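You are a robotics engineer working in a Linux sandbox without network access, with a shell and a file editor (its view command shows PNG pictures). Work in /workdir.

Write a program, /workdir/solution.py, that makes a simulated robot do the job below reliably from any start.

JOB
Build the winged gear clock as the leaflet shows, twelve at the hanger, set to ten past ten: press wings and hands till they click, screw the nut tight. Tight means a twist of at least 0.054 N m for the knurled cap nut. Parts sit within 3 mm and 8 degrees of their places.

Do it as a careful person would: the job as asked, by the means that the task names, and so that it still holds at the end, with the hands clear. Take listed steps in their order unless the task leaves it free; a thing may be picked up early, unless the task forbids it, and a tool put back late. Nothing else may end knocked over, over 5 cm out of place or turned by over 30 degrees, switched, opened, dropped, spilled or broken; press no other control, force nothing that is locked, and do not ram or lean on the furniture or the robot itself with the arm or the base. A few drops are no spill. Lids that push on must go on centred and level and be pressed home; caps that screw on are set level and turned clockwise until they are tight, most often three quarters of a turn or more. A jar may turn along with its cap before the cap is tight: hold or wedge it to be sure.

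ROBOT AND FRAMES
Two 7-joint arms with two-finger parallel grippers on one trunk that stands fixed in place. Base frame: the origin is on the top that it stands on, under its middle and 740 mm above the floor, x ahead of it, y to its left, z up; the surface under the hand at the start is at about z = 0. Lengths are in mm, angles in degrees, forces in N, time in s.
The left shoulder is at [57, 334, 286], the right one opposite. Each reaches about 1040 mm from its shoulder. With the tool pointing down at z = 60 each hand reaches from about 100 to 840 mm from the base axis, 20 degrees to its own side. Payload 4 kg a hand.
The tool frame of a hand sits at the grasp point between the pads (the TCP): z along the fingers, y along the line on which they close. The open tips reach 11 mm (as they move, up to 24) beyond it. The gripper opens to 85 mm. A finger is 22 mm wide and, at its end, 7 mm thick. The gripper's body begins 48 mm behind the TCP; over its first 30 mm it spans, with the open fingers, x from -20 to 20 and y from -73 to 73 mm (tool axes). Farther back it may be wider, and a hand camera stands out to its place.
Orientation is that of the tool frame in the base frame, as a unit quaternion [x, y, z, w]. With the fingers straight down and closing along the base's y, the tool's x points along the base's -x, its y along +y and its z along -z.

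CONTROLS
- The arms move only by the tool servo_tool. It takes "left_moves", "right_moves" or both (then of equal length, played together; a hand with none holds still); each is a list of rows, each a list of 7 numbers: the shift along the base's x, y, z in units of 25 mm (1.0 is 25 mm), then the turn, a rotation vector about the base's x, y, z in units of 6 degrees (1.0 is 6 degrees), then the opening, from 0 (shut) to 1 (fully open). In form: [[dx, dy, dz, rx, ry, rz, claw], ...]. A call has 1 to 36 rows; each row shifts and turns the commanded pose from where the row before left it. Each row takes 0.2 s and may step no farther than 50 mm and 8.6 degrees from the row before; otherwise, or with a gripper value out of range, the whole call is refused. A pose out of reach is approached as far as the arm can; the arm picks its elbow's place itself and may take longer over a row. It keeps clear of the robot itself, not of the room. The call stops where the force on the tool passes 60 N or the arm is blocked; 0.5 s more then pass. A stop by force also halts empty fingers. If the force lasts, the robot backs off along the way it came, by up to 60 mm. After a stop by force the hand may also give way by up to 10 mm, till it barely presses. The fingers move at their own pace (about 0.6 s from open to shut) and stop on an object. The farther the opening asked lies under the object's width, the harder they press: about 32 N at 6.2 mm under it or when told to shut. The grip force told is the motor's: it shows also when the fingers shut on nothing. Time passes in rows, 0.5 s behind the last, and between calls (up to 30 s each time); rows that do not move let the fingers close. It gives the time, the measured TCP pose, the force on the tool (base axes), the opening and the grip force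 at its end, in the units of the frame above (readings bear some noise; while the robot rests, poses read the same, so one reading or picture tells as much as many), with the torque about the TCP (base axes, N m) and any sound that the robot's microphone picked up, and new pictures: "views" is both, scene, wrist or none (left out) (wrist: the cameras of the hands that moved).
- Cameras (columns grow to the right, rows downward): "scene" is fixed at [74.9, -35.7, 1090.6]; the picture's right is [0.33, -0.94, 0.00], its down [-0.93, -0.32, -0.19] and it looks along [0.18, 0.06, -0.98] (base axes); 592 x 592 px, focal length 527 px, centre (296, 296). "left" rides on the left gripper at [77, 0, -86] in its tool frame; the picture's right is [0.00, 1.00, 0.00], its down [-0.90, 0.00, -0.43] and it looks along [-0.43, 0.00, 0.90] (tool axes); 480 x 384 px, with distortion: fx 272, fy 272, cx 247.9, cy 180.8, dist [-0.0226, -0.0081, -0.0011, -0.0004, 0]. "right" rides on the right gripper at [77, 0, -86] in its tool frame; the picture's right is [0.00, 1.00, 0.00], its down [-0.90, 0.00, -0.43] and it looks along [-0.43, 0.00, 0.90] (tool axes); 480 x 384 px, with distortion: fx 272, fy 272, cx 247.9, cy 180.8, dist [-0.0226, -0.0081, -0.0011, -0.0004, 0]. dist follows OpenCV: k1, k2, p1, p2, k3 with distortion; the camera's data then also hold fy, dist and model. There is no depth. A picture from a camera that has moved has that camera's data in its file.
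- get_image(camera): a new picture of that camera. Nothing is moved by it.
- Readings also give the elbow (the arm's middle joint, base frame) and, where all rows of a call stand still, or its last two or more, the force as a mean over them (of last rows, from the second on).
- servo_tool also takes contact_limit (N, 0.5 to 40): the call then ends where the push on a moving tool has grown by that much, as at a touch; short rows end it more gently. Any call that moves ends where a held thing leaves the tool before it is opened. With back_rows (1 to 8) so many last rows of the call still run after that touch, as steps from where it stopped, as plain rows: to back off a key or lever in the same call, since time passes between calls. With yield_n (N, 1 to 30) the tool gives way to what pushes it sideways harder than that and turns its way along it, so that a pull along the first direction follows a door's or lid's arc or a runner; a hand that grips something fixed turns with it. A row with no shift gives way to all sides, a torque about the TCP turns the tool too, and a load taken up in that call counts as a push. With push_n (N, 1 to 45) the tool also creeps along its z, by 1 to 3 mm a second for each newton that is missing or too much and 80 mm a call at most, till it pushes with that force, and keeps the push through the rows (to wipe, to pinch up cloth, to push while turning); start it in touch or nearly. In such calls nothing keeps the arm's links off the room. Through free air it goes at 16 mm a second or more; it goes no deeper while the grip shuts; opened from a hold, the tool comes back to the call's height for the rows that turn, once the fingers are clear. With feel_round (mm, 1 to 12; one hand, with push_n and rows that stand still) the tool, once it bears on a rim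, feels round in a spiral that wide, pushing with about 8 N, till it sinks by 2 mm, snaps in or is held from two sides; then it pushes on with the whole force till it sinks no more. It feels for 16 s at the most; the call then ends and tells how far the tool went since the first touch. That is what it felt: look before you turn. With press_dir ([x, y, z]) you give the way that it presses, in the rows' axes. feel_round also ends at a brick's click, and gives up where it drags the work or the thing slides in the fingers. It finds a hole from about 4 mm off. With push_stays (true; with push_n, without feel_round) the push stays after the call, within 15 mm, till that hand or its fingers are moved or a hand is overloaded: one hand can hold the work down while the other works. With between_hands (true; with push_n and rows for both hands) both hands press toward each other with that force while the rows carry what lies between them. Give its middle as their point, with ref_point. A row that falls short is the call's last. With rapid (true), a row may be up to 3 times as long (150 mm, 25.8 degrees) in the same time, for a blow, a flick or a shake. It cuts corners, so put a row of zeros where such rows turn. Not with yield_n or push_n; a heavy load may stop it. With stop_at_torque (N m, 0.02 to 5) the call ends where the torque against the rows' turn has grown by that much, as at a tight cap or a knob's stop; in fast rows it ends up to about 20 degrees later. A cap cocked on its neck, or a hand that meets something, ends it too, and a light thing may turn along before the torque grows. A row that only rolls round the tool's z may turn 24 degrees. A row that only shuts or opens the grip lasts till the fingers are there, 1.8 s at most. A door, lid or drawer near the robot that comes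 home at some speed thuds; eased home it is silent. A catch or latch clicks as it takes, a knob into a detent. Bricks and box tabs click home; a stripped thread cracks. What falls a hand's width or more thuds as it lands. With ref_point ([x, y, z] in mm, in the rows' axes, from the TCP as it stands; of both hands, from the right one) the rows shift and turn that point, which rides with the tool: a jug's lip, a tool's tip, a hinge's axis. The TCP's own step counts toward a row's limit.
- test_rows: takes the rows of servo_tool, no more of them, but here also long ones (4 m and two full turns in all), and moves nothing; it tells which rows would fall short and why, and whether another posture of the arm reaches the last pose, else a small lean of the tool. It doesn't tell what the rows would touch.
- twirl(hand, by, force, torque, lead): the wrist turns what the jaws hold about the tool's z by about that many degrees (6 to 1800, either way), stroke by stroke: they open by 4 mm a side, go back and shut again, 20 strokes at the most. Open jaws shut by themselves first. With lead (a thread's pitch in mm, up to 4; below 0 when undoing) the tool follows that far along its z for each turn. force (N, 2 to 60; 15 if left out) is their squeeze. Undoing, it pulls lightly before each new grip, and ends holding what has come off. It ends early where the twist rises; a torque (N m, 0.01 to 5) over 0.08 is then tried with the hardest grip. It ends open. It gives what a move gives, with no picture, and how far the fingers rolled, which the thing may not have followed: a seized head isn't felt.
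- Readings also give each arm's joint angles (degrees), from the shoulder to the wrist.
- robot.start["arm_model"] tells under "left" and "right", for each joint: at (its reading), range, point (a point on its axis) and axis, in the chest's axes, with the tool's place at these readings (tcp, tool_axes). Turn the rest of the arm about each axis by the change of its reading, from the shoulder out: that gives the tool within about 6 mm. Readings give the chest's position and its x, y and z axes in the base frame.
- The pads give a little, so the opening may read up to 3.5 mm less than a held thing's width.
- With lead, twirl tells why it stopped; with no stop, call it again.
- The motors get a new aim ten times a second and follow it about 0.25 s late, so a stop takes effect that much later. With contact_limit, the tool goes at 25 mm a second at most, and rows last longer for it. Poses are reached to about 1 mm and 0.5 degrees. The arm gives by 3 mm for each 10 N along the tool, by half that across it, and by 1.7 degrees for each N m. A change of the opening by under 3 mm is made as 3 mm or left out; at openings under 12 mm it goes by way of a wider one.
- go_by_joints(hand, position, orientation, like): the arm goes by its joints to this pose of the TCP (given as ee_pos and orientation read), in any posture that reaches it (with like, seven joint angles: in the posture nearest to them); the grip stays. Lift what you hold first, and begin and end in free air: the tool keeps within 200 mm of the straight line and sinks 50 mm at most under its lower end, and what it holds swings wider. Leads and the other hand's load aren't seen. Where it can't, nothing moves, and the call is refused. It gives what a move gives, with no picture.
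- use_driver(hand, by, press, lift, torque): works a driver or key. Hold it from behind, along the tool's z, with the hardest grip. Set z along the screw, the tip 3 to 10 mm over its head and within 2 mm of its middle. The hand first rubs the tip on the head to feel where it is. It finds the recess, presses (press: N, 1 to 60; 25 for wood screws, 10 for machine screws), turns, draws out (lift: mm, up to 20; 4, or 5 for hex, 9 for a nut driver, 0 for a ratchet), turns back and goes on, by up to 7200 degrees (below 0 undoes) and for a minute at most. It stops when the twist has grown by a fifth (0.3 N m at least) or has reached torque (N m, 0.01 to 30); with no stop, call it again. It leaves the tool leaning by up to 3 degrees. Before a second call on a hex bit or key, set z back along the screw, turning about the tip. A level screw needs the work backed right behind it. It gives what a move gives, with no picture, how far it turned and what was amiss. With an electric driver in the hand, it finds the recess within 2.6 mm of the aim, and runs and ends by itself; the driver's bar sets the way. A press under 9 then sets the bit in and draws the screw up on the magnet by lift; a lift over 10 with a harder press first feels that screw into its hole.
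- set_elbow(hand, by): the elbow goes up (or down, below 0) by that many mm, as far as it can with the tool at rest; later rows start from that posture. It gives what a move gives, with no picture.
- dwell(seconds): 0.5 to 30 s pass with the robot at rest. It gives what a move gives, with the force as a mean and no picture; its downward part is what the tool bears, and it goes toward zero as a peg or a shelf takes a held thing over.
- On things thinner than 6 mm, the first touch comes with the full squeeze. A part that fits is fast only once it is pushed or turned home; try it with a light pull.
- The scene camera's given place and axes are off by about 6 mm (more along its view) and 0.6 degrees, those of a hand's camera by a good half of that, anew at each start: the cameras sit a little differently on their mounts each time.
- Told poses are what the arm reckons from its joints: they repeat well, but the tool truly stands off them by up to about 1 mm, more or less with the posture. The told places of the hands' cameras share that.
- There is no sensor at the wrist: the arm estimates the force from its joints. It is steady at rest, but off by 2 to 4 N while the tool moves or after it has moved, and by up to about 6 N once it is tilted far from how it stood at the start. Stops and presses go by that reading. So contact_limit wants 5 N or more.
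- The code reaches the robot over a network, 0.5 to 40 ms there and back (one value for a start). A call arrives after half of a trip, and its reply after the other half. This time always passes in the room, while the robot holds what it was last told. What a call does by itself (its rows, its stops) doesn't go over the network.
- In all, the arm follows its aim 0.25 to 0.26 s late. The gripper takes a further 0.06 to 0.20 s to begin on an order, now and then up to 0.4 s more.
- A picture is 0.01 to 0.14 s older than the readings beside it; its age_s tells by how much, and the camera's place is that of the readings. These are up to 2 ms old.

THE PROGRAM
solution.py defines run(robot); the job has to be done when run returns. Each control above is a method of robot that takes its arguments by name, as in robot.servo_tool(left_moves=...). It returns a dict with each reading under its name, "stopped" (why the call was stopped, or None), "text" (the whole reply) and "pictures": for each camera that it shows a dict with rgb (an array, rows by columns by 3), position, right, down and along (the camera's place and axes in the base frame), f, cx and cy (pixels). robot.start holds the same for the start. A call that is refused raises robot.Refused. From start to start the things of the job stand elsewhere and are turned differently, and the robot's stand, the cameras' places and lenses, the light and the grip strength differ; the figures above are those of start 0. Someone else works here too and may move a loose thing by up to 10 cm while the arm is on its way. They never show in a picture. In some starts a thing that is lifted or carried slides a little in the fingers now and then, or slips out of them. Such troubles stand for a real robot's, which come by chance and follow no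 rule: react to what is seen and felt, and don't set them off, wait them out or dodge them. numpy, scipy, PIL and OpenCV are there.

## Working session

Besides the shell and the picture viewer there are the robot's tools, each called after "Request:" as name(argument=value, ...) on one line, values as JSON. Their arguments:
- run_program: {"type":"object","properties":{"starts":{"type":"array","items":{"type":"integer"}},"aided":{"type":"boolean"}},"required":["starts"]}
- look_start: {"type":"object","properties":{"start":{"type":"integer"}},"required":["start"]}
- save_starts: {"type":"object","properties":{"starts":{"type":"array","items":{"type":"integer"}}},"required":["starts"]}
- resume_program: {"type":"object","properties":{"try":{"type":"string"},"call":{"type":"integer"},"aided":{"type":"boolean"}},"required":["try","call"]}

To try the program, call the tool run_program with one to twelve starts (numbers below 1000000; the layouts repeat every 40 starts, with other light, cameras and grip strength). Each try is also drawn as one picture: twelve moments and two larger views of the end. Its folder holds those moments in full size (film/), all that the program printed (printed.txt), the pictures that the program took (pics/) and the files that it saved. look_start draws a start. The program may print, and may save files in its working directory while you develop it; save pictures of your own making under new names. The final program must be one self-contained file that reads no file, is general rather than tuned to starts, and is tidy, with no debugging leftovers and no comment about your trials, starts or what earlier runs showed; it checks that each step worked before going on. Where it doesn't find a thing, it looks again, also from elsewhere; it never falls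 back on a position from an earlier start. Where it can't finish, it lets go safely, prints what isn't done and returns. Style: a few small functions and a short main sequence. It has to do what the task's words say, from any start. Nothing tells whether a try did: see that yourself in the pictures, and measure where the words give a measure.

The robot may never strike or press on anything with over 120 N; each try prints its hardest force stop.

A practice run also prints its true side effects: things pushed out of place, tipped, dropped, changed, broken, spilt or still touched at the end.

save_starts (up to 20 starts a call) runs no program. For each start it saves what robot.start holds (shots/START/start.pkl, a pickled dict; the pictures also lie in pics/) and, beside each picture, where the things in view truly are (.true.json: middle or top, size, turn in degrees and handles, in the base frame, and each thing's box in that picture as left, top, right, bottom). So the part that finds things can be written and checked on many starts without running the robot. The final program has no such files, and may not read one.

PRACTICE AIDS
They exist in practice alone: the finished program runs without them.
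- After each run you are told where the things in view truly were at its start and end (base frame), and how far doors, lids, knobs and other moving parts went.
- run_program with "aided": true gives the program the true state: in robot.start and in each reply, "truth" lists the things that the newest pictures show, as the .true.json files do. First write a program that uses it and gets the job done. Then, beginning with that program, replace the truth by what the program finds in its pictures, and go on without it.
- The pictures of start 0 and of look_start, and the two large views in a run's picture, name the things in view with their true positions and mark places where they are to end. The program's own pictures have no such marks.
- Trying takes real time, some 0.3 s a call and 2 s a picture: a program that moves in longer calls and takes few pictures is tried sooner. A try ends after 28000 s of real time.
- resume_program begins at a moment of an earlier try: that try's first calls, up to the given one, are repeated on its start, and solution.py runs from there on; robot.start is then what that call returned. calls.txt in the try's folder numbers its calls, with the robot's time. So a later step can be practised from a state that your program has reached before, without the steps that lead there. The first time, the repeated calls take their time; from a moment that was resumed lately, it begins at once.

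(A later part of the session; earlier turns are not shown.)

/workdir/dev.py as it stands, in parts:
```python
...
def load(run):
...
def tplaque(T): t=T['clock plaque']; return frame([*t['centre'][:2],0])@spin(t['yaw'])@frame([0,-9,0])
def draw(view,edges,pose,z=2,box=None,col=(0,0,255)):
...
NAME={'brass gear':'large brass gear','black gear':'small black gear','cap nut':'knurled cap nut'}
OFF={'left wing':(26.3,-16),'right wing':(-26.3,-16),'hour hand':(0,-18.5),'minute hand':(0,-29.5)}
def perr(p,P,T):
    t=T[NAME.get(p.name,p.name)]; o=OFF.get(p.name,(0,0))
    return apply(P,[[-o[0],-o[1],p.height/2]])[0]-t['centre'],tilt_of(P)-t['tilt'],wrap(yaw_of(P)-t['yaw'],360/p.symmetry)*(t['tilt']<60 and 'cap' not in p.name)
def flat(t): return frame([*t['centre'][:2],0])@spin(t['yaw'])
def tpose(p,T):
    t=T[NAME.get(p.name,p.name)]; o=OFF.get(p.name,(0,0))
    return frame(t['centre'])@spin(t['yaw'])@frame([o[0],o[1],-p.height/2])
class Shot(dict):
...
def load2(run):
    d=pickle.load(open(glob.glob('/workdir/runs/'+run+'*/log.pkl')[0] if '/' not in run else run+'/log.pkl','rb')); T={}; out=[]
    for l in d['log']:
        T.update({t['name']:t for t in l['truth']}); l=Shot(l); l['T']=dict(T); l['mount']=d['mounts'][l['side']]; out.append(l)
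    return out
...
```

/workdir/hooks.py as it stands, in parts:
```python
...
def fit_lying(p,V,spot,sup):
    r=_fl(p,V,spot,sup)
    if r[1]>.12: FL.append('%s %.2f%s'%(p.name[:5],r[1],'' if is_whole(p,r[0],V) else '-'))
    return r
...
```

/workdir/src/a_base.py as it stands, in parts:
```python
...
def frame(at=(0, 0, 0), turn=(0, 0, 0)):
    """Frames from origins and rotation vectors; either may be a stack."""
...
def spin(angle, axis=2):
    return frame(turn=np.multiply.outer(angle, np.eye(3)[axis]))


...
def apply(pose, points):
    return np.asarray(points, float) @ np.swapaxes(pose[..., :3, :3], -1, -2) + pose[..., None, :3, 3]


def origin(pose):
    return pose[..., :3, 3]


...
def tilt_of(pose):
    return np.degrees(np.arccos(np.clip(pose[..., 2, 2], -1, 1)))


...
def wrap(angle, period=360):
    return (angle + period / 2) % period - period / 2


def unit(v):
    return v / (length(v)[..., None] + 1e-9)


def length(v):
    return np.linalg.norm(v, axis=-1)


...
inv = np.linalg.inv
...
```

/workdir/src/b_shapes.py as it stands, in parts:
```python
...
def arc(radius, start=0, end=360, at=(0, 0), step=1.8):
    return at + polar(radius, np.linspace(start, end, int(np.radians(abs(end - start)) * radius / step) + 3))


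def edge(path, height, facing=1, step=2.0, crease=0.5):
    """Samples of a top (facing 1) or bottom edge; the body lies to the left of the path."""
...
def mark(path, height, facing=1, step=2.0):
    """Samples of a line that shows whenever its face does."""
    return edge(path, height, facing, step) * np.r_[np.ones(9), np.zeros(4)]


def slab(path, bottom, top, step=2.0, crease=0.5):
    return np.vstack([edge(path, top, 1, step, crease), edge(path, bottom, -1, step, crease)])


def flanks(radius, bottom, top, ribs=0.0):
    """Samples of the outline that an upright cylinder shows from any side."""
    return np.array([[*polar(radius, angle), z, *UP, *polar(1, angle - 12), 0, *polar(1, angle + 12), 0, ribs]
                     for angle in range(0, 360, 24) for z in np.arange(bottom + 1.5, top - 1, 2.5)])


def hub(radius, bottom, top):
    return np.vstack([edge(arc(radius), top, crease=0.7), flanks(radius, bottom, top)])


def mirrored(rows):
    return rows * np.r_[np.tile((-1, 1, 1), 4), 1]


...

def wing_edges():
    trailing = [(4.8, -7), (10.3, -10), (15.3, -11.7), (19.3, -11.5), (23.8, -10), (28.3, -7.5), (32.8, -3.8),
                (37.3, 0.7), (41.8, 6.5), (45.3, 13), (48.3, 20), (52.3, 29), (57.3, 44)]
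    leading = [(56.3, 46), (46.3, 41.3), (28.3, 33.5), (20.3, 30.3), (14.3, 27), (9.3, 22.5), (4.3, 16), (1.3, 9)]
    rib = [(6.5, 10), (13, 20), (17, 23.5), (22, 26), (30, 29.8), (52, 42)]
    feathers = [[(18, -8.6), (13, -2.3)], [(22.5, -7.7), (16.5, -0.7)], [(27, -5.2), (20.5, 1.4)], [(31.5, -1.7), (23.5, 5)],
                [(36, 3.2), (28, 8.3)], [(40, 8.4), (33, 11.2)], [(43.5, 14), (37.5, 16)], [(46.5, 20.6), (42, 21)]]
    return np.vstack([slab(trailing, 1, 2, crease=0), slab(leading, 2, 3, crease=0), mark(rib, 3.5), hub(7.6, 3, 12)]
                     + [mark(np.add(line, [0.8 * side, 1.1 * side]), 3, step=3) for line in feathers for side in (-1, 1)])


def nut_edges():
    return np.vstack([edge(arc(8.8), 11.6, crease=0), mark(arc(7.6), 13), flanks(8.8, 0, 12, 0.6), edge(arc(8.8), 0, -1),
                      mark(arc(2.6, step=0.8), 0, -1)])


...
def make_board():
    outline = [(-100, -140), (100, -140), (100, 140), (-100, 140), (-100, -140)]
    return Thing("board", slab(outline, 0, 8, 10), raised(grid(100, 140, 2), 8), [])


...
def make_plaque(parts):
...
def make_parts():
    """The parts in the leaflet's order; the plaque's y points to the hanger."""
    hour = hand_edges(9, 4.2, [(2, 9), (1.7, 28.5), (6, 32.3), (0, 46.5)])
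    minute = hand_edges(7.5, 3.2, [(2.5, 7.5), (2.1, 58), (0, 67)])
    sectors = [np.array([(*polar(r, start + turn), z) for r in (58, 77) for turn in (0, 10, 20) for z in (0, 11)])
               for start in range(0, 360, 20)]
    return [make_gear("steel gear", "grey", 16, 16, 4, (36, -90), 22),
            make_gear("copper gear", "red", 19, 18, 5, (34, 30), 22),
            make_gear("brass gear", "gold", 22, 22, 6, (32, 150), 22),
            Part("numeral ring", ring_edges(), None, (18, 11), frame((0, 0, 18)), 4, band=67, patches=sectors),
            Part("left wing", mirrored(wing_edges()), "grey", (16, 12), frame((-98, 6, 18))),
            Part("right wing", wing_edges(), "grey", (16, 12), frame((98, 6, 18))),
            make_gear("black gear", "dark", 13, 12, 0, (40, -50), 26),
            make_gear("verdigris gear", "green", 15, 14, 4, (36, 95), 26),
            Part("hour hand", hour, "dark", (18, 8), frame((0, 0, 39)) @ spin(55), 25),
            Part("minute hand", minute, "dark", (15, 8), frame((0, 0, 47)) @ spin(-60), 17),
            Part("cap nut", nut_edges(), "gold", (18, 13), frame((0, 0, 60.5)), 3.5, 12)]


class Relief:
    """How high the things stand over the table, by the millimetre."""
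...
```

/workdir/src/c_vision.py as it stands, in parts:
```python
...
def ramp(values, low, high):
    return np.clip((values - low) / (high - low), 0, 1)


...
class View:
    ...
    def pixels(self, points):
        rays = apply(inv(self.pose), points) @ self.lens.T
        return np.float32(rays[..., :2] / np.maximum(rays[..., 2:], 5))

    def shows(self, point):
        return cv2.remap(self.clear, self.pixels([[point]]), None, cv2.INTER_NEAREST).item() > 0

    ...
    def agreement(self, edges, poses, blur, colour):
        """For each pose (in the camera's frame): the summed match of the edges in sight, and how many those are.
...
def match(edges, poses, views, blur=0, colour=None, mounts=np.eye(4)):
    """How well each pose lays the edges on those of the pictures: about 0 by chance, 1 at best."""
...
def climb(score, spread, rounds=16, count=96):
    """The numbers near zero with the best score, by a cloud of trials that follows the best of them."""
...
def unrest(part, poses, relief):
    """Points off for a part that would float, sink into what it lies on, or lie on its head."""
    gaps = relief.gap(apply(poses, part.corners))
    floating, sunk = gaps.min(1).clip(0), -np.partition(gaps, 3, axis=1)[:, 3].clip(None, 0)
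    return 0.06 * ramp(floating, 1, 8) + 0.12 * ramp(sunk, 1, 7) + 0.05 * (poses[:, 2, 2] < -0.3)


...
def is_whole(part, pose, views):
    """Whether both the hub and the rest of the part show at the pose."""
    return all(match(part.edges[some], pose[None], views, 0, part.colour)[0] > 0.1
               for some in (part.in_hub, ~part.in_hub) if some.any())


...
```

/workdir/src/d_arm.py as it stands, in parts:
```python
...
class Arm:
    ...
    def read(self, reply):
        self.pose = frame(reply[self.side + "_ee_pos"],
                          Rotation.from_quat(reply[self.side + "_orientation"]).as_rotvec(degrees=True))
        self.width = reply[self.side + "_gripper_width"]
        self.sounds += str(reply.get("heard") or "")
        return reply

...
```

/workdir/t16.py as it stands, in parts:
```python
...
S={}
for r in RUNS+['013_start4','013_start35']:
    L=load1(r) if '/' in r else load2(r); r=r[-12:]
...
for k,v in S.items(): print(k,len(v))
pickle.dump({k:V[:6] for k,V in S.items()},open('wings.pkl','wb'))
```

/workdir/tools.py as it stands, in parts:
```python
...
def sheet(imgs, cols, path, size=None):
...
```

```bash
cd /workdir; cat > t17.py <<'E'
from dev import *
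S=pickle.load(open('wings.pkl','rb')); P={p.name:p for p in make_parts()}
keys=[k for k in S if k[4]==0][::1]
keys=[k for k in keys if k[0]!='013_start35']+[k for k in keys if k[0]=='013_start35'][:4]
V={k:[Shot(l)['view'] for l in S[k][:3]] for k in keys}
for vs in V.values():
    for v in vs: v.colours=None
base=dict(tr=np.array([(4.8, -7), (10.3, -10), (15.3, -11.7), (19.3, -11.5), (23.8, -10), (28.3, -7.5), (32.8, -3.8),(37.3, 0.7), (41.8, 6.5), (45.3, 13), (48.3, 20), (52.3, 29), (57.3, 44)]),
 le=np.array([(56.3, 46), (46.3, 41.3), (28.3, 33.5), (20.3, 30.3), (14.3, 27), (9.3, 22.5), (4.3, 16), (1.3, 9)]),
 rib=np.array([(6.5, 10), (13, 20), (17, 23.5), (22, 26), (30, 29.8), (52, 42)],float))
FE=[[(18, -8.6), (13, -2.3)], [(22.5, -7.7), (16.5, -0.7)], [(27, -5.2), (20.5, 1.4)], [(31.5, -1.7), (23.5, 5)],[(36, 3.2), (28, 8.3)], [(40, 8.4), (33, 11.2)], [(43.5, 14), (37.5, 16)], [(46.5, 20.6), (42, 21)]]
def groups(q):
    sh=lambda p,i:(np.array(p,float)@spin(q[i+2])[:2,:2].T)*(1+q[i+3]/50)+q[i:i+2]
    return dict(tr=slab(sh(base['tr'],0),1+q[4],2+q[4],crease=0),le=slab(sh(base['le'],5),2+q[9],3+q[9],crease=0),rib=mark(sh(base['rib'],10),3.5+q[14]),
      fe=np.vstack([mark(sh(np.add(l,[.8*s,1.1*s]),15),3+q[19],step=3) for l in FE for s in (-1,1)]),
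      top=edge(arc(7.6+q[20]),12+q[21],crease=.7),fl=flanks(7.6+q[22],3,12),bot=edge(arc(8+q[23],90,300),q[24],-1))
def E(q,k,only=None):
    g=groups(q); e=np.vstack([g[n] for n in only or g]); return mirrored(e) if 'left' in k[1] else e
poses={k:tpose(P[k[1]],{k[1]:dict(centre=k[2],yaw=k[3])}) for k in keys}
def fitposes(q,only=None):
    sc=[]
    for k in keys:
        e=E(q,k,only); p=poses[k]; z=k[2][2]-6
        def ps(s): return frame(s[...,:3])@p@spin(s[...,3]*2)
        for blur,sp in (1,1),(0,.5):
            s=climb(lambda s:match(e,ps(s),V[k],blur)-.02*(ps(s)[:,2,3]-z)**2,[sp,sp,sp/2,sp],12,64); p=ps(s)
        poses[k]=p; sc.append(match(e,p[None],V[k])[0])
    return np.mean(sc)
def total(q,only): 
    e={s:E(q,(0,s),only) for s in ('left','right')}
    return np.mean([match(e[k[1].split()[0]],poses[k][None],V[k])[0] for k in keys])
q=np.zeros(25)
IDX=dict(tr=range(0,5),le=range(5,10),rib=range(10,15),fe=range(15,20),top=(20,21),fl=(22,),bot=(23,24))
for it in range(3):
    print('poses',fitposes(q),flush=True)
    for g,idx in IDX.items():
        best=total(q,[g])
        for step in .8,.4,.2:
            for _ in range(2):
                for i in idx:
                    for sg in 1,-1:
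                        t=q.copy(); t[i]+=sg*step; s=total(t,[g])
                        if s>best+1e-4: q,best=t,s; break
        print(g,round(best,3),q[list(idx)],flush=True)
pickle.dump((q,poses),open('wingfit.pkl','wb'))
for k in keys: print(k,[np.round(x,1) for x in perr(P[k[1]],poses[k],{k[1]:dict(centre=k[2],yaw=k[3],tilt=0)})])
E
timeout 500 python t17.py
```

```text
poses 0.35567588
tr 0.262 [-0.4  0.   0.   0.   0.4]
le 0.462 [ 0.4  0.   0.2 -0.6 -0.4]
rib 0.4 [ 0.   0.   0.   0.  -0.4]
fe 0.426 [ 0.2  0.  -0.4 -0.2 -0.4]
top 0.398 [-0.2 -0.4]
fl 0.183 [-0.4]
bot 0.254 [-0.8 -0.8]
poses 0.37699905
tr 0.264 [-0.4  0.   0.   0.   0.4]
le 0.482 [ 0.6  0.2  0.4 -1.4 -0.6]
rib 0.408 [ 0.   0.   0.   0.  -0.4]
fe 0.439 [ 0.2  0.  -0.4 -0.2 -0.6]
top 0.416 [-0.2 -1. ]
fl 0.181 [-0.4]
bot 0.302 [-0.8 -0.6]
poses 0.3828754
tr 0.264 [-0.4  0.   0.   0.   0.4]
le 0.489 [ 1.   0.2  0.4 -1.2 -0.8]
rib 0.413 [-0.4  0.  -0.2 -0.2 -0.6]
fe 0.443 [ 0.2  0.  -0.4 -0.2 -0.8]
top 0.423 [-0.2 -1.2]
fl 0.185 [-0.4]
bot 0.314 [-0.8 -0.6]
('s/007_start7', 'right wing', (399.0, 373.0, 14.0), -33.0, 0) [array([ 1.9, -1.7, -0.4]), np.float64(0.0), np.float64(-1.0)]
('s/008_start0', 'right wing', (422.0, 335.0, 14.0), 23.0, 0) [array([ 1.9, -1.2, -0.7]), np.float64(0.0), np.float64(-0.8)]
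('/008_start17', 'right wing', (408.0, -15.0, 14.0), -41.0, 0) [array([ 0.8, -1.9,  0.4]), np.float64(0.0), np.float64(1.3)]
('s/008_start2', 'right wing', (384.0, 60.0, 14.0), -94.0, 0) [array([-0.6, -1.6, -0.5]), np.float64(0.0), np.float64(-1.5)]
('s/008_start5', 'left wing', (378.0, 178.0, 14.0), 0.0, 0) [array([-1. ,  0.3,  0. ]), np.float64(0.0), np.float64(-0.2)]
('/009_start13', 'left wing', (450.0, 466.0, 14.0), -118.0, 0) [array([-1.7,  0.4,  0. ]), np.float64(0.0), np.float64(0.0)]
('/009_start13', 'right wing', (406.0, 337.0, 14.0), 33.0, 0) [array([ 0.2, -1. , -0.4]), np.float64(0.0), np.float64(-1.2)]
('/009_start18', 'left wing', (432.0, 422.0, 14.0), -93.0, 0) [array([-0.4,  0. , -0.2]), np.float64(0.0), np.float64(1.5)]
('/009_start18', 'right wing', (387.0, 278.0, 14.0), 90.0, 0) [array([ 0.6, -0.1, -0.5]), np.float64(0.0), np.float64(-0.4)]
('/009_start22', 'right wing', (390.0, 36.0, 14.0), 162.0, 0) [array([-1.2,  1.8, -0.9]), np.float64(0.0), np.float64(-1.4)]
('/009_start26', 'right wing', (425.0, 5.0, 14.0), -90.0, 0) [array([-1.7, -1.1, -0.3]), np.float64(0.0), np.float64(-0.3)]
('/009_start37', 'left wing', (428.0, 402.0, 14.0), 166.0, 0) [array([ 0.8, -0.2, -0.3]), np.float64(0.0), np.float64(0.6)]
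('/009_start37', 'right wing', (407.0, 267.0, 14.0), -12.0, 0) [array([-0.1, -1. ,  0.2]), np.float64(0.0), np.float64(-1.2)]
('/009_start38', 'left wing', (389.0, 469.0, 14.0), 50.0, 0) [array([-0.4, -0.9, -0.6]), np.float64(0.0), np.float64(0.5)]
('/009_start38', 'right wing', (436.0, 377.0, 14.0), -82.0, 0) [array([-2.1, -0.6, -0.4]), np.float64(0.0), np.float64(-1.1)]
('013_start4', 'left wing', (472.0, 403.0, 14.0), -82.0, 0) [array([-2.6,  0.8, -0.4]), np.float64(0.0), np.float64(0.3)]
('013_start4', 'right wing', (456.0, 319.0, 14.0), -6.0, 0) [array([-0.2, -0.6, -0.3]), np.float64(0.0), np.float64(-0.0)]
('013_start4', 'left wing', (307.0, -72.0, 6.0), -32.0, 0) [array([-1.6, -0.1, -0.1]), np.float64(0.0), np.float64(1.8)]
('013_start4', 'left wing', (283.0, -72.0, 6.0), -52.0, 0) [array([-1.5,  0.4, -0.2]), np.float64(0.0), np.float64(0.6)]
('013_start4', 'left wing', (246.0, 177.0, 24.0), -48.0, 0) [array([-1.6, -0.1,  0.2]), np.float64(0.0), np.float64(1.8)]
('013_start4', 'right wing', (342.0, -72.0, 6.0), -29.0, 0) [array([-0.9, -0.2, -0.3]), np.float64(0.0), np.float64(-1.6)]
('013_start35', 'right wing', (435.0, 348.0, 14.0), 34.0, 0) [array([ 0.7, -0.6, -0.4]), np.float64(0.0), np.float64(-0.7)]
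('013_start35', 'left wing', (460.0, 472.0, 14.0), -81.0, 0) [array([-1.1,  0.8, -0.5]), np.float64(0.0), np.float64(0.6)]
('013_start35', 'left wing', (300.0, -57.0, 6.0), -56.0, 0) [array([-1.5,  0.1, -0.2]), np.float64(0.0), np.float64(1.3)]
('013_start35', 'left wing', (310.0, -58.0, 6.0), -57.0, 0) [array([-0.9,  0.9, -0.5]), np.float64(0.0), np.float64(1.4)]
```

```bash
cd /workdir; cat > t18.py <<'E'
from dev import *
L=load2('013_start4'); pl=make_plaque(make_parts()); ims=[]
ks=[93,94,98,101,102,106,107,184,185,189,190,194]
for k in ks:
    l=L[k]; v=l['view']; Pq=L[k+1]['poses']['plaque']
    for sx in (-1,1):
        c=apply(Pq,[(sx*98,6,22)])[0]
        if not v.shows(c) or length(c-origin(v.pose))>270 or (sx<0 and k>180): continue
        e=np.vstack([mark(arc(2.2,at=(sx*98,6),step=1),z) for z in (18,28)]+[pl.edges])
        im=draw(v,e,Pq,1); 
        uv=v.pixels(c[None])[0]; z=7; h=30
        im=cv2.warpAffine(np.uint8(255*(v.rgb[:,:,::-1]/255)**.7),np.array([[z,0,(h-uv[0])*z],[0,z,(h-uv[1])*z]]),(2*h*z,2*h*z),flags=cv2.INTER_CUBIC)
        for p in (v.pixels(apply(Pq,np.vstack([pl.points,[(sx*98,6,zz) for zz in (18,22,26,30)]])))-uv+h)*z:
            if abs(p).max()<999: cv2.circle(im,(int(p[0]),int(p[1])),1,(0,0,255),-1)
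        cv2.putText(im,str((k,sx)),(5,15),0,.5,(255,255,0)); ims.append(im)
sheet(ims[:9],3,'v/a.png')
E
timeout 300 python t18.py
```

```text
(no output)
```

View /workdir/v/a.png

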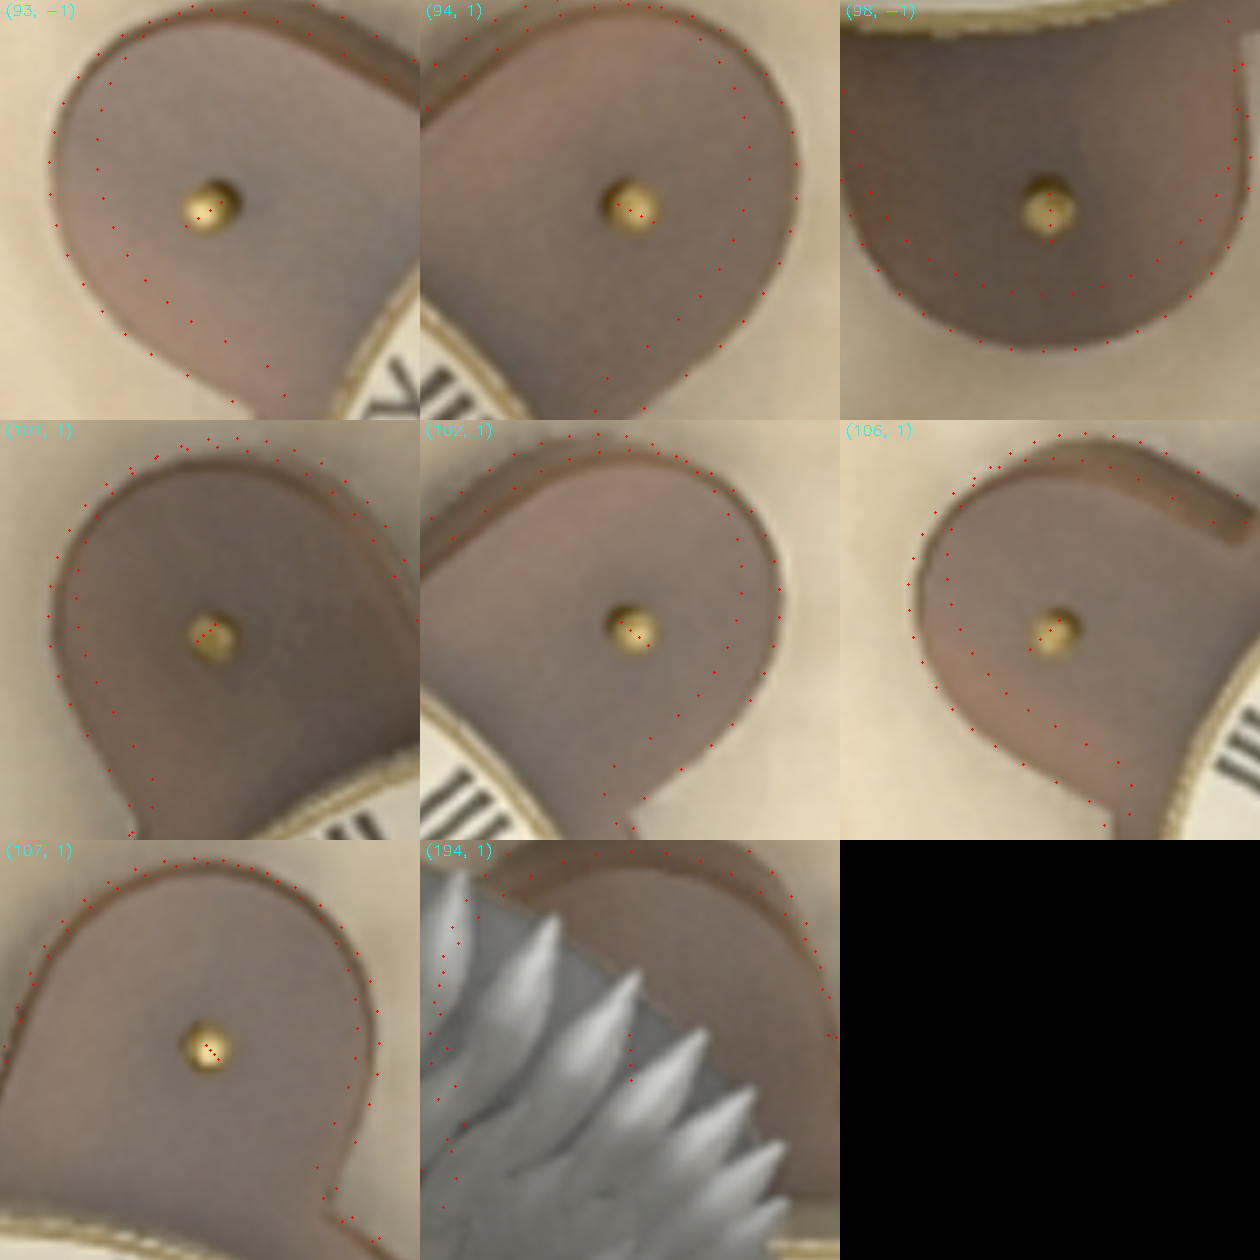

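```bash
cd /workdir; cat > t19.py <<'E'
from dev import *
S=pickle.load(open('wings.pkl','rb')); q,poses=pickle.load(open('wingfit.pkl','rb'))
res=.085; X,Y=np.meshgrid(np.arange(-12,64,res),np.arange(52,-16,-res)); out=[]
acc=0; fe=0; n=0
for k,p in poses.items():
    for l in S[k][:2]:
        v=Shot(l)['view']; m=-1 if 'left' in k[1] else 1
        uv=v.pixels(apply(p,np.stack([m*X,Y,0*X+2.3],-1)))
        g=cv2.remap(np.log(v.rgb.mean(2).astype(np.float32)+4),uv,None,cv2.INTER_CUBIC)
        acc=acc+g-cv2.GaussianBlur(g,(0,0),40); n+=1
        g=cv2.GaussianBlur(g,(0,0),3); gx,gy=cv2.Scharr(g,-1,1,0),cv2.Scharr(g,-1,0,1); f=np.dstack([gy**2-gx**2,-2*gx*gy]); fe=fe+f/(cv2.dilate(length(f),np.ones((21,21)))+.002)[...,None]
def fin(im):
    im=cv2.cvtColor(np.uint8(im.clip(0,255)),cv2.COLOR_GRAY2BGR)
    for a in range(-10,61,10):
        c=int((a+12)/res); r=int((52-a)/res); im[::6,c]=(0,160,255); cv2.putText(im,str(a),(c+2,12),0,.45,(0,255,255))
        if 0<r<len(im): im[r,::6]=(0,160,255); cv2.putText(im,str(a),(2,r-2),0,.45,(0,255,255))
    return im
sheet([fin(128+acc/n*450),fin(length(fe)/n*420)],2,'v/a.png')
E
timeout 300 python t19.py
```

```text
(no output)
```

View /workdir/v/a.png

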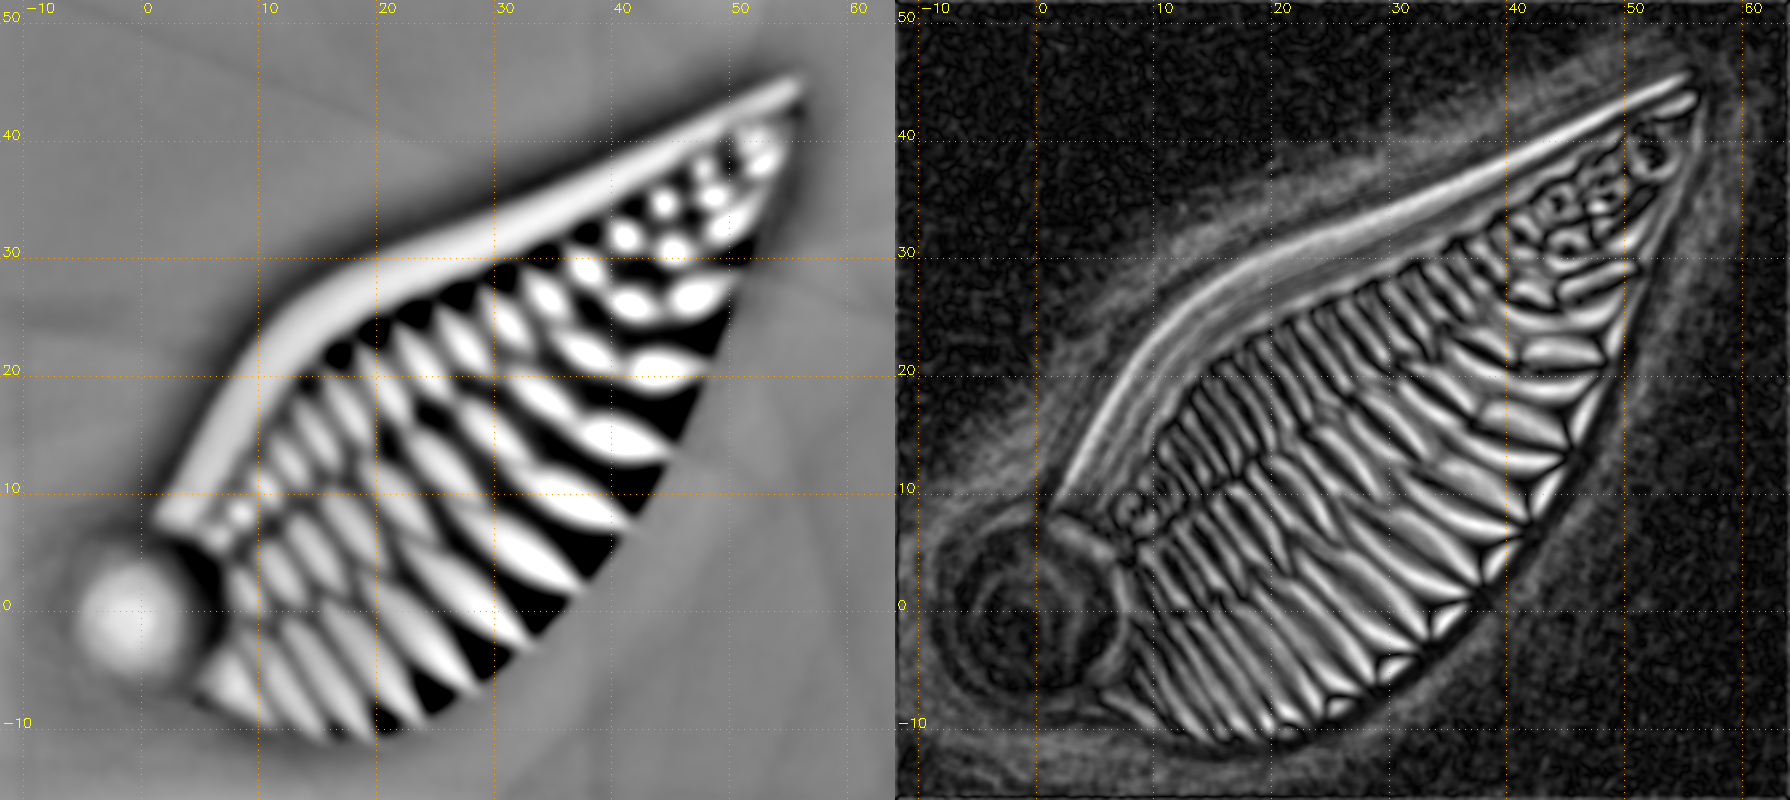

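```bash
cd /workdir; cp -r src src_old2; python - <<'E'
import re
s=open('src/b_shapes.py').read()
a=s.index('def wing_edges():'); b=s.index('def nut_edges():')
s=s[:a]+'''def wing_edges():
    trailing = [(4.6, -7), (10.2, -10), (15.2, -11.5), (19.3, -11.3), (23.7, -9.8), (28.2, -7.3), (32.7, -3.5),
                (37.2, 1), (41.5, 6.8), (45, 13.2), (47.9, 20.2), (51.9, 29), (56.9, 44)]
    leading = [(55.6, 45.5), (45.9, 40.8), (28.4, 33.1), (20.6, 29.9), (14.8, 26.7), (9.9, 22.2), (5.1, 15.9), (2.2, 9)]
    rib = [(6.2, 10), (12.6, 19.9), (16.6, 23.3), (21.6, 25.8), (29.6, 29.6), (51.5, 41.6)]
    feathers = [[(7.5, 7.5), (12.2, -0.7), (18, -8.6)], [(9, 11), (15.2, 1.2), (22.4, -7.7)], [(11, 15), (18.6, 3.1), (27, -5.2)],
                [(13.2, 19), (22.4, 5.7), (31.4, -1.5)], [(16.5, 22), (26.9, 8.8), (36, 3)], [(21, 24), (31.8, 12), (40, 8.3)],
                [(27, 26.7), (36.9, 15.6), (43.5, 14)], [(32.6, 29), (41.4, 20.4), (46.5, 20.6)]]
    return np.vstack([slab(trailing, 1.5, 2.5, crease=0), slab(leading, 1.5, 2.7, crease=0), mark(rib, 3.2), hub(7.4, 3, 11.2),
                      edge(arc(7.6), 0, -1), mark(arc(2.3, step=1), 0, -1)]
                     + [mark(np.add(line, [0.8 * side, 1.1 * side]), 2.6, step=4) for line in feathers for side in (-1, 1)])


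'''+s[b:]
s=s.replace('frame((-98, 6, 18))),','frame((-98, 6, 18)), 7),').replace('frame((98, 6, 18))),','frame((98, 6, 18)), 7),')
open('src/b_shapes.py','w').write(s)
E
sed -i "s/(26.3,-16)/(25,-17)/; s/(-26.3,-16)/(-25,-17)/" dev.py hooks.py
cat > t20.py <<'E'
from dev import *
S=pickle.load(open('wings.pkl','rb')); P={p.name:p for p in make_parts()}
R=[]
for k in [k for k in S if k[0]!='013_start35']:
    V=[Shot(l)['view'] for l in S[k][:2]]; T=S[k][0]['T']; p=P[k[1]]
    pl=make_plaque(list(P.values())); 
    sup=Relief([apply(flat(T[n]),make_board().top) for n in ('ring board','gear board') if n in T]+[apply(tplaque(T),pl.top)])
    t0=time.time(); pose,sc=fit_lying(p,V,np.array(k[2])+[3,-3,0],sup)
    e=perr(p,pose,T); print(k[:2],'%.2f'%sc,is_whole(p,pose,V),e[0].round(1),'tilt %.1f yaw %.1f'%e[1:],'%.1fs'%(time.time()-t0),flush=True)
E
timeout 500 python t20.py
```

```text
('s/007_start7', 'right wing') 0.24 True [ 0.9 -0.6 -1. ] tilt 2.6 yaw -0.3 1.2s
('s/008_start0', 'right wing') 0.26 True [ 0.3 -0.9 -1. ] tilt 0.3 yaw -0.6 1.1s
('/008_start17', 'right wing') 0.22 True [-0.4 -0.8 -0.6] tilt 1.2 yaw -0.0 1.1s
('s/008_start2', 'right wing') 0.24 True [-0.2  0.1 -1.5] tilt 2.6 yaw -0.7 1.1s
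('s/008_start5', 'left wing') 0.25 True [ 0.2  1.2 -0.1] tilt 0.4 yaw -0.4 1.1s
('/009_start13', 'left wing') 0.27 True [-1.7 -1.   0. ] tilt 0.5 yaw -0.4 1.0s
('/009_start13', 'right wing') 0.27 True [-1.5 -0.8 -0.2] tilt 5.3 yaw -1.7 0.9s
('/009_start18', 'left wing') 0.27 True [ 0.5 -1.4 -0.5] tilt 2.6 yaw 0.8 1.1s
('/009_start18', 'right wing') 0.28 True [-0.7 -1.2 -0.9] tilt 1.3 yaw -1.4 1.1s
('/009_start22', 'right wing') 0.28 True [-0.3  0.4 -1.1] tilt 0.8 yaw -1.5 1.0s
('/009_start26', 'right wing') 0.22 True [-0.5  0.2 -0.9] tilt 1.4 yaw 0.3 1.0s
('/009_start37', 'left wing') 0.25 True [-0.7 -0.7 -0.9] tilt 2.1 yaw -0.4 1.0s
('/009_start37', 'right wing') 0.27 True [-1.1 -0.5 -1.1] tilt 4.5 yaw -1.5 0.9s
('/009_start38', 'left wing') 0.28 True [-0.3  0.6 -1.1] tilt 0.7 yaw 0.2 0.9s
('/009_start38', 'right wing') 0.29 True [-1.4  0.6 -0.6] tilt 4.5 yaw -1.1 1.1s
('013_start4', 'left wing') 0.28 True [-0.8  0.2 -0.1] tilt 4.4 yaw 1.7 1.3s
('013_start4', 'right wing') 0.25 True [-1.4  0.4 -0.7] tilt 1.6 yaw -0.8 1.1s
('013_start4', 'left wing') 0.30 True [ 0.  -0.1  0.3] tilt 0.9 yaw 1.8 1.1s
('013_start4', 'left wing') 0.32 True [-0.2  0.1  0.1] tilt 3.6 yaw 0.5 1.0s
('013_start4', 'left wing') 0.32 True [ 0.2 -0.6  0.8] tilt 1.7 yaw 1.2 1.0s
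('013_start4', 'right wing') 0.31 True [-1.7  1.1 -0.7] tilt 0.8 yaw -1.3 0.9s
('013_start4', 'right wing') 0.27 True [0.2 0.  1.9] tilt -12.3 yaw -0.0 1.2s
('013_start4', 'right wing') 0.27 True [-0.8  0.5 -1.1] tilt -3.2 yaw 0.0 1.0s
('013_start4', 'right wing') 0.18 True [ 0.6 -0.3  1.8] tilt -3.3 yaw 0.0 1.0s
('013_start4', 'right wing') 0.25 True [-0.1 -0.5  0.9] tilt -7.2 yaw -0.0 0.9s
```

```bash
cd /workdir; cat > t21.py <<'E'
from dev import *
S=pickle.load(open('wings.pkl','rb')); q,poses=pickle.load(open('wingfit.pkl','rb'))
V={k:[Shot(l)['view'] for l in S[k][:3]] for k in poses}
for vs in V.values():
    for v in vs: v.colours=None
def sc(e):
    ee={'left':mirrored(e),'right':e}; a=np.zeros(2)
    for k in poses:
        for v in V[k]: a+=np.ravel(v.agreement(ee[k[1].split()[0]],(inv(v.pose)@poses[k])[None],0,None))
    return a[0]/a[1]
F=[(8.4,-1.7,15.6,-10.9),(12.2,-0.7,19.6,-10.7),(15.2,1.2,24,-9.4),(18.6,3.1,28.6,-6.8),(22.4,5.7,33,-2.8),(26.9,8.8,37.7,1.9),(31.8,12,41.6,7.6),(36.9,15.6,45,13.6),(41.4,20.4,47.8,20.7),(45.1,25.8,49.9,27.9),
(10.1,6.1,13.9,0.7),(12.7,8,17.3,1.9),(15.6,10.6,20.7,4),(19,13,25,6.1),(22.9,15.9,28.6,9),(27.1,18.2,33,12.5),(31.4,20.4,37.1,16.1),(35.4,23.8,40.3,20.7),
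(11.4,14.6,13.9,10.8),(13.2,17.8,16.6,12),(15.4,20.4,19.3,14.2),(18.2,22.5,22.9,16.3),(21.4,24.1,26,18),(25.2,26,29.5,19.7),(29.2,27.4,33,22.3),(32.6,29,36.3,24.6)]
for f in F:
    l=np.reshape(f,(2,2)); n=unit(l[1]-l[0])[::-1]*(1,-1)
    r={(w,z):sc(np.vstack([mark(l+n*w*s,z,step=3) for s in (-1,1)])) for w in (.9,1.2,1.5) for z in (2.2,3,3.8)}
    b=max(r,key=r.get); print(f,b,'%.2f'%r[b],'%.2f'%r[1.2,3])
E
timeout 500 python t21.py
```

```text
(8.4, -1.7, 15.6, -10.9) (1.2, 2.2) 0.12 0.10
(12.2, -0.7, 19.6, -10.7) (0.9, 2.2) 0.30 0.24
(15.2, 1.2, 24, -9.4) (1.2, 2.2) 0.33 0.28
(18.6, 3.1, 28.6, -6.8) (1.2, 2.2) 0.40 0.35
(22.4, 5.7, 33, -2.8) (1.2, 2.2) 0.47 0.43
(26.9, 8.8, 37.7, 1.9) (1.5, 2.2) 0.47 0.43
(31.8, 12, 41.6, 7.6) (1.5, 2.2) 0.47 0.43
(36.9, 15.6, 45, 13.6) (1.5, 2.2) 0.50 0.45
(41.4, 20.4, 47.8, 20.7) (1.5, 2.2) 0.48 0.43
(45.1, 25.8, 49.9, 27.9) (1.5, 2.2) 0.36 0.36
(10.1, 6.1, 13.9, 0.7) (1.5, 2.2) 0.15 0.15
(12.7, 8, 17.3, 1.9) (1.2, 2.2) 0.23 0.20
(15.6, 10.6, 20.7, 4) (1.2, 2.2) 0.30 0.25
(19, 13, 25, 6.1) (1.2, 2.2) 0.36 0.33
(22.9, 15.9, 28.6, 9) (1.5, 3) 0.41 0.40
(27.1, 18.2, 33, 12.5) (1.2, 3) 0.44 0.44
(31.4, 20.4, 37.1, 16.1) (1.5, 3) 0.49 0.49
(35.4, 23.8, 40.3, 20.7) (1.5, 3) 0.47 0.45
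(11.4, 14.6, 13.9, 10.8) (0.9, 3) 0.03 0.02
(13.2, 17.8, 16.6, 12) (0.9, 3) 0.09 0.07
(15.4, 20.4, 19.3, 14.2) (0.9, 3) 0.11 0.08
(18.2, 22.5, 22.9, 16.3) (0.9, 3) 0.14 0.13
(21.4, 24.1, 26, 18) (1.2, 2.2) 0.17 0.17
(25.2, 26, 29.5, 19.7) (0.9, 3) 0.19 0.18
(29.2, 27.4, 33, 22.3) (0.9, 3) 0.17 0.16
(32.6, 29, 36.3, 24.6) (1.2, 3) 0.16 0.16
```

```bash
cd /workdir; python - <<'E'
s=open('src/b_shapes.py').read()
a=s.index('    feathers = [[(7.5'); b=s.index('def nut_edges():')
s=s[:a]+'''    feathers = [(12.2, -0.7, 19.6, -10.7), (15.2, 1.2, 24, -9.4), (18.6, 3.1, 28.6, -6.8), (22.4, 5.7, 33, -2.8),
                (26.9, 8.8, 37.7, 1.9), (31.8, 12, 41.6, 7.6), (36.9, 15.6, 45, 13.6), (41.4, 20.4, 47.8, 20.7),
                (15.6, 10.6, 20.7, 4), (19, 13, 25, 6.1), (22.9, 15.9, 28.6, 9), (27.1, 18.2, 33, 12.5),
                (31.4, 20.4, 37.1, 16.1), (35.4, 23.8, 40.3, 20.7)]
    sides = [line + side * unit(line[1] - line[0])[::-1] * (1, -1)
             for line in np.reshape(feathers, (-1, 2, 2)) for side in (-1.35, 1.35)]
    return np.vstack([slab(trailing, 1.5, 2.5, crease=0), slab(leading, 1.5, 2.7, crease=0), mark(rib, 3.2), hub(7.4, 3, 11.2),
                      edge(arc(7.6), 0, -1), mark(arc(2.3, step=1), 0, -1)] + [mark(line, 2.7, step=3.5) for line in sides])


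'''+s[b:]
open('src/b_shapes.py','w').write(s)
s=open('src/c_vision.py').read()
s=s.replace('''    """Points off for a part that would float, sink into what it lies on, or lie on its head."""''','''    """Points off for a part that would float, sink into what it lies on, lean, or lie on its head."""''')
s=s.replace('''    return 0.06 * ramp(floating, 1, 8) + 0.12 * ramp(sunk, 1, 7) + 0.05 * (poses[:, 2, 2] < -0.3)''','''    lean = np.abs(wrap(tilt_of(poses), 90))
    return 0.06 * ramp(floating, 1, 8) + 0.12 * ramp(sunk, 1, 7) + 0.02 * ramp(lean, 0, 6) + 0.04 * (poses[:, 2, 2] < -0.3)''')
open('src/c_vision.py','w').write(s)
E
timeout 500 python t20.py
```

```text
('s/007_start7', 'right wing') 0.30 True [ 1.  -0.4 -1. ] tilt 0.2 yaw -0.4 1.0s
('s/008_start0', 'right wing') 0.36 True [ 0.2 -0.9 -1. ] tilt 0.0 yaw -0.7 1.0s
('/008_start17', 'right wing') 0.26 True [-0.4 -0.6 -1. ] tilt 0.0 yaw -0.1 1.1s
('s/008_start2', 'right wing') 0.29 True [ 0.2 -0.2 -1.5] tilt 1.0 yaw -1.3 0.9s
('s/008_start5', 'left wing') 0.26 True [0.3 1.4 0.4] tilt 0.2 yaw -0.1 0.9s
('/009_start13', 'left wing') 0.35 True [-1.7 -1.3 -0.2] tilt 0.6 yaw -0.1 1.1s
('/009_start13', 'right wing') 0.31 True [-1.7 -0.8 -0.7] tilt 0.1 yaw -1.4 1.2s
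('/009_start18', 'left wing') 0.32 True [ 0.  -1.7 -0.9] tilt 0.1 yaw 1.1 1.1s
('/009_start18', 'right wing') 0.34 True [-0.6 -1.4 -0.9] tilt 0.3 yaw -1.0 1.1s
('/009_start22', 'right wing') 0.36 True [-0.4  0.4 -1.4] tilt 0.1 yaw -1.7 1.0s
('/009_start26', 'right wing') 0.25 True [-0.6  0.2 -0.6] tilt 0.2 yaw -0.3 1.0s
('/009_start37', 'left wing') 0.29 True [-0.9 -0.9 -0.9] tilt 0.4 yaw 0.5 0.9s
('/009_start37', 'right wing') 0.32 True [-1.3 -0.3 -1.6] tilt 1.5 yaw -1.4 1.0s
('/009_start38', 'left wing') 0.34 True [-0.5  0.7 -1.1] tilt 0.3 yaw 0.6 1.0s
('/009_start38', 'right wing') 0.33 True [-1.3  0.8 -0.8] tilt 0.2 yaw -1.4 1.0s
('013_start4', 'left wing') 0.30 True [-1.4 -0.3 -0.4] tilt 0.4 yaw 0.9 1.0s
('013_start4', 'right wing') 0.30 True [-1.6  0.6 -1. ] tilt 0.0 yaw -1.1 1.0s
('013_start4', 'left wing') 0.35 True [0.  0.  0.3] tilt 0.6 yaw 2.0 1.0s
('013_start4', 'left wing') 0.37 True [ 0.2  0.1 -0. ] tilt 1.2 yaw 1.0 1.0s
('013_start4', 'left wing') 0.36 True [ 0.2 -0.7  0.6] tilt 1.3 yaw 1.3 1.0s
('013_start4', 'right wing') 0.36 True [-1.6  1.2 -0.7] tilt 0.4 yaw -1.3 1.1s
('013_start4', 'right wing') 0.26 True [-0.1  0.3  0.8] tilt -9.7 yaw -0.0 1.0s
('013_start4', 'right wing') 0.27 True [-0.8  0.5 -1. ] tilt -2.9 yaw 0.0 1.0s
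('013_start4', 'right wing') 0.21 True [-1.   0.4  1.1] tilt -0.1 yaw 0.0 1.0s
('013_start4', 'right wing') 0.25 True [ 0.4 -1.3  2.5] tilt -0.9 yaw -0.0 1.1s
```

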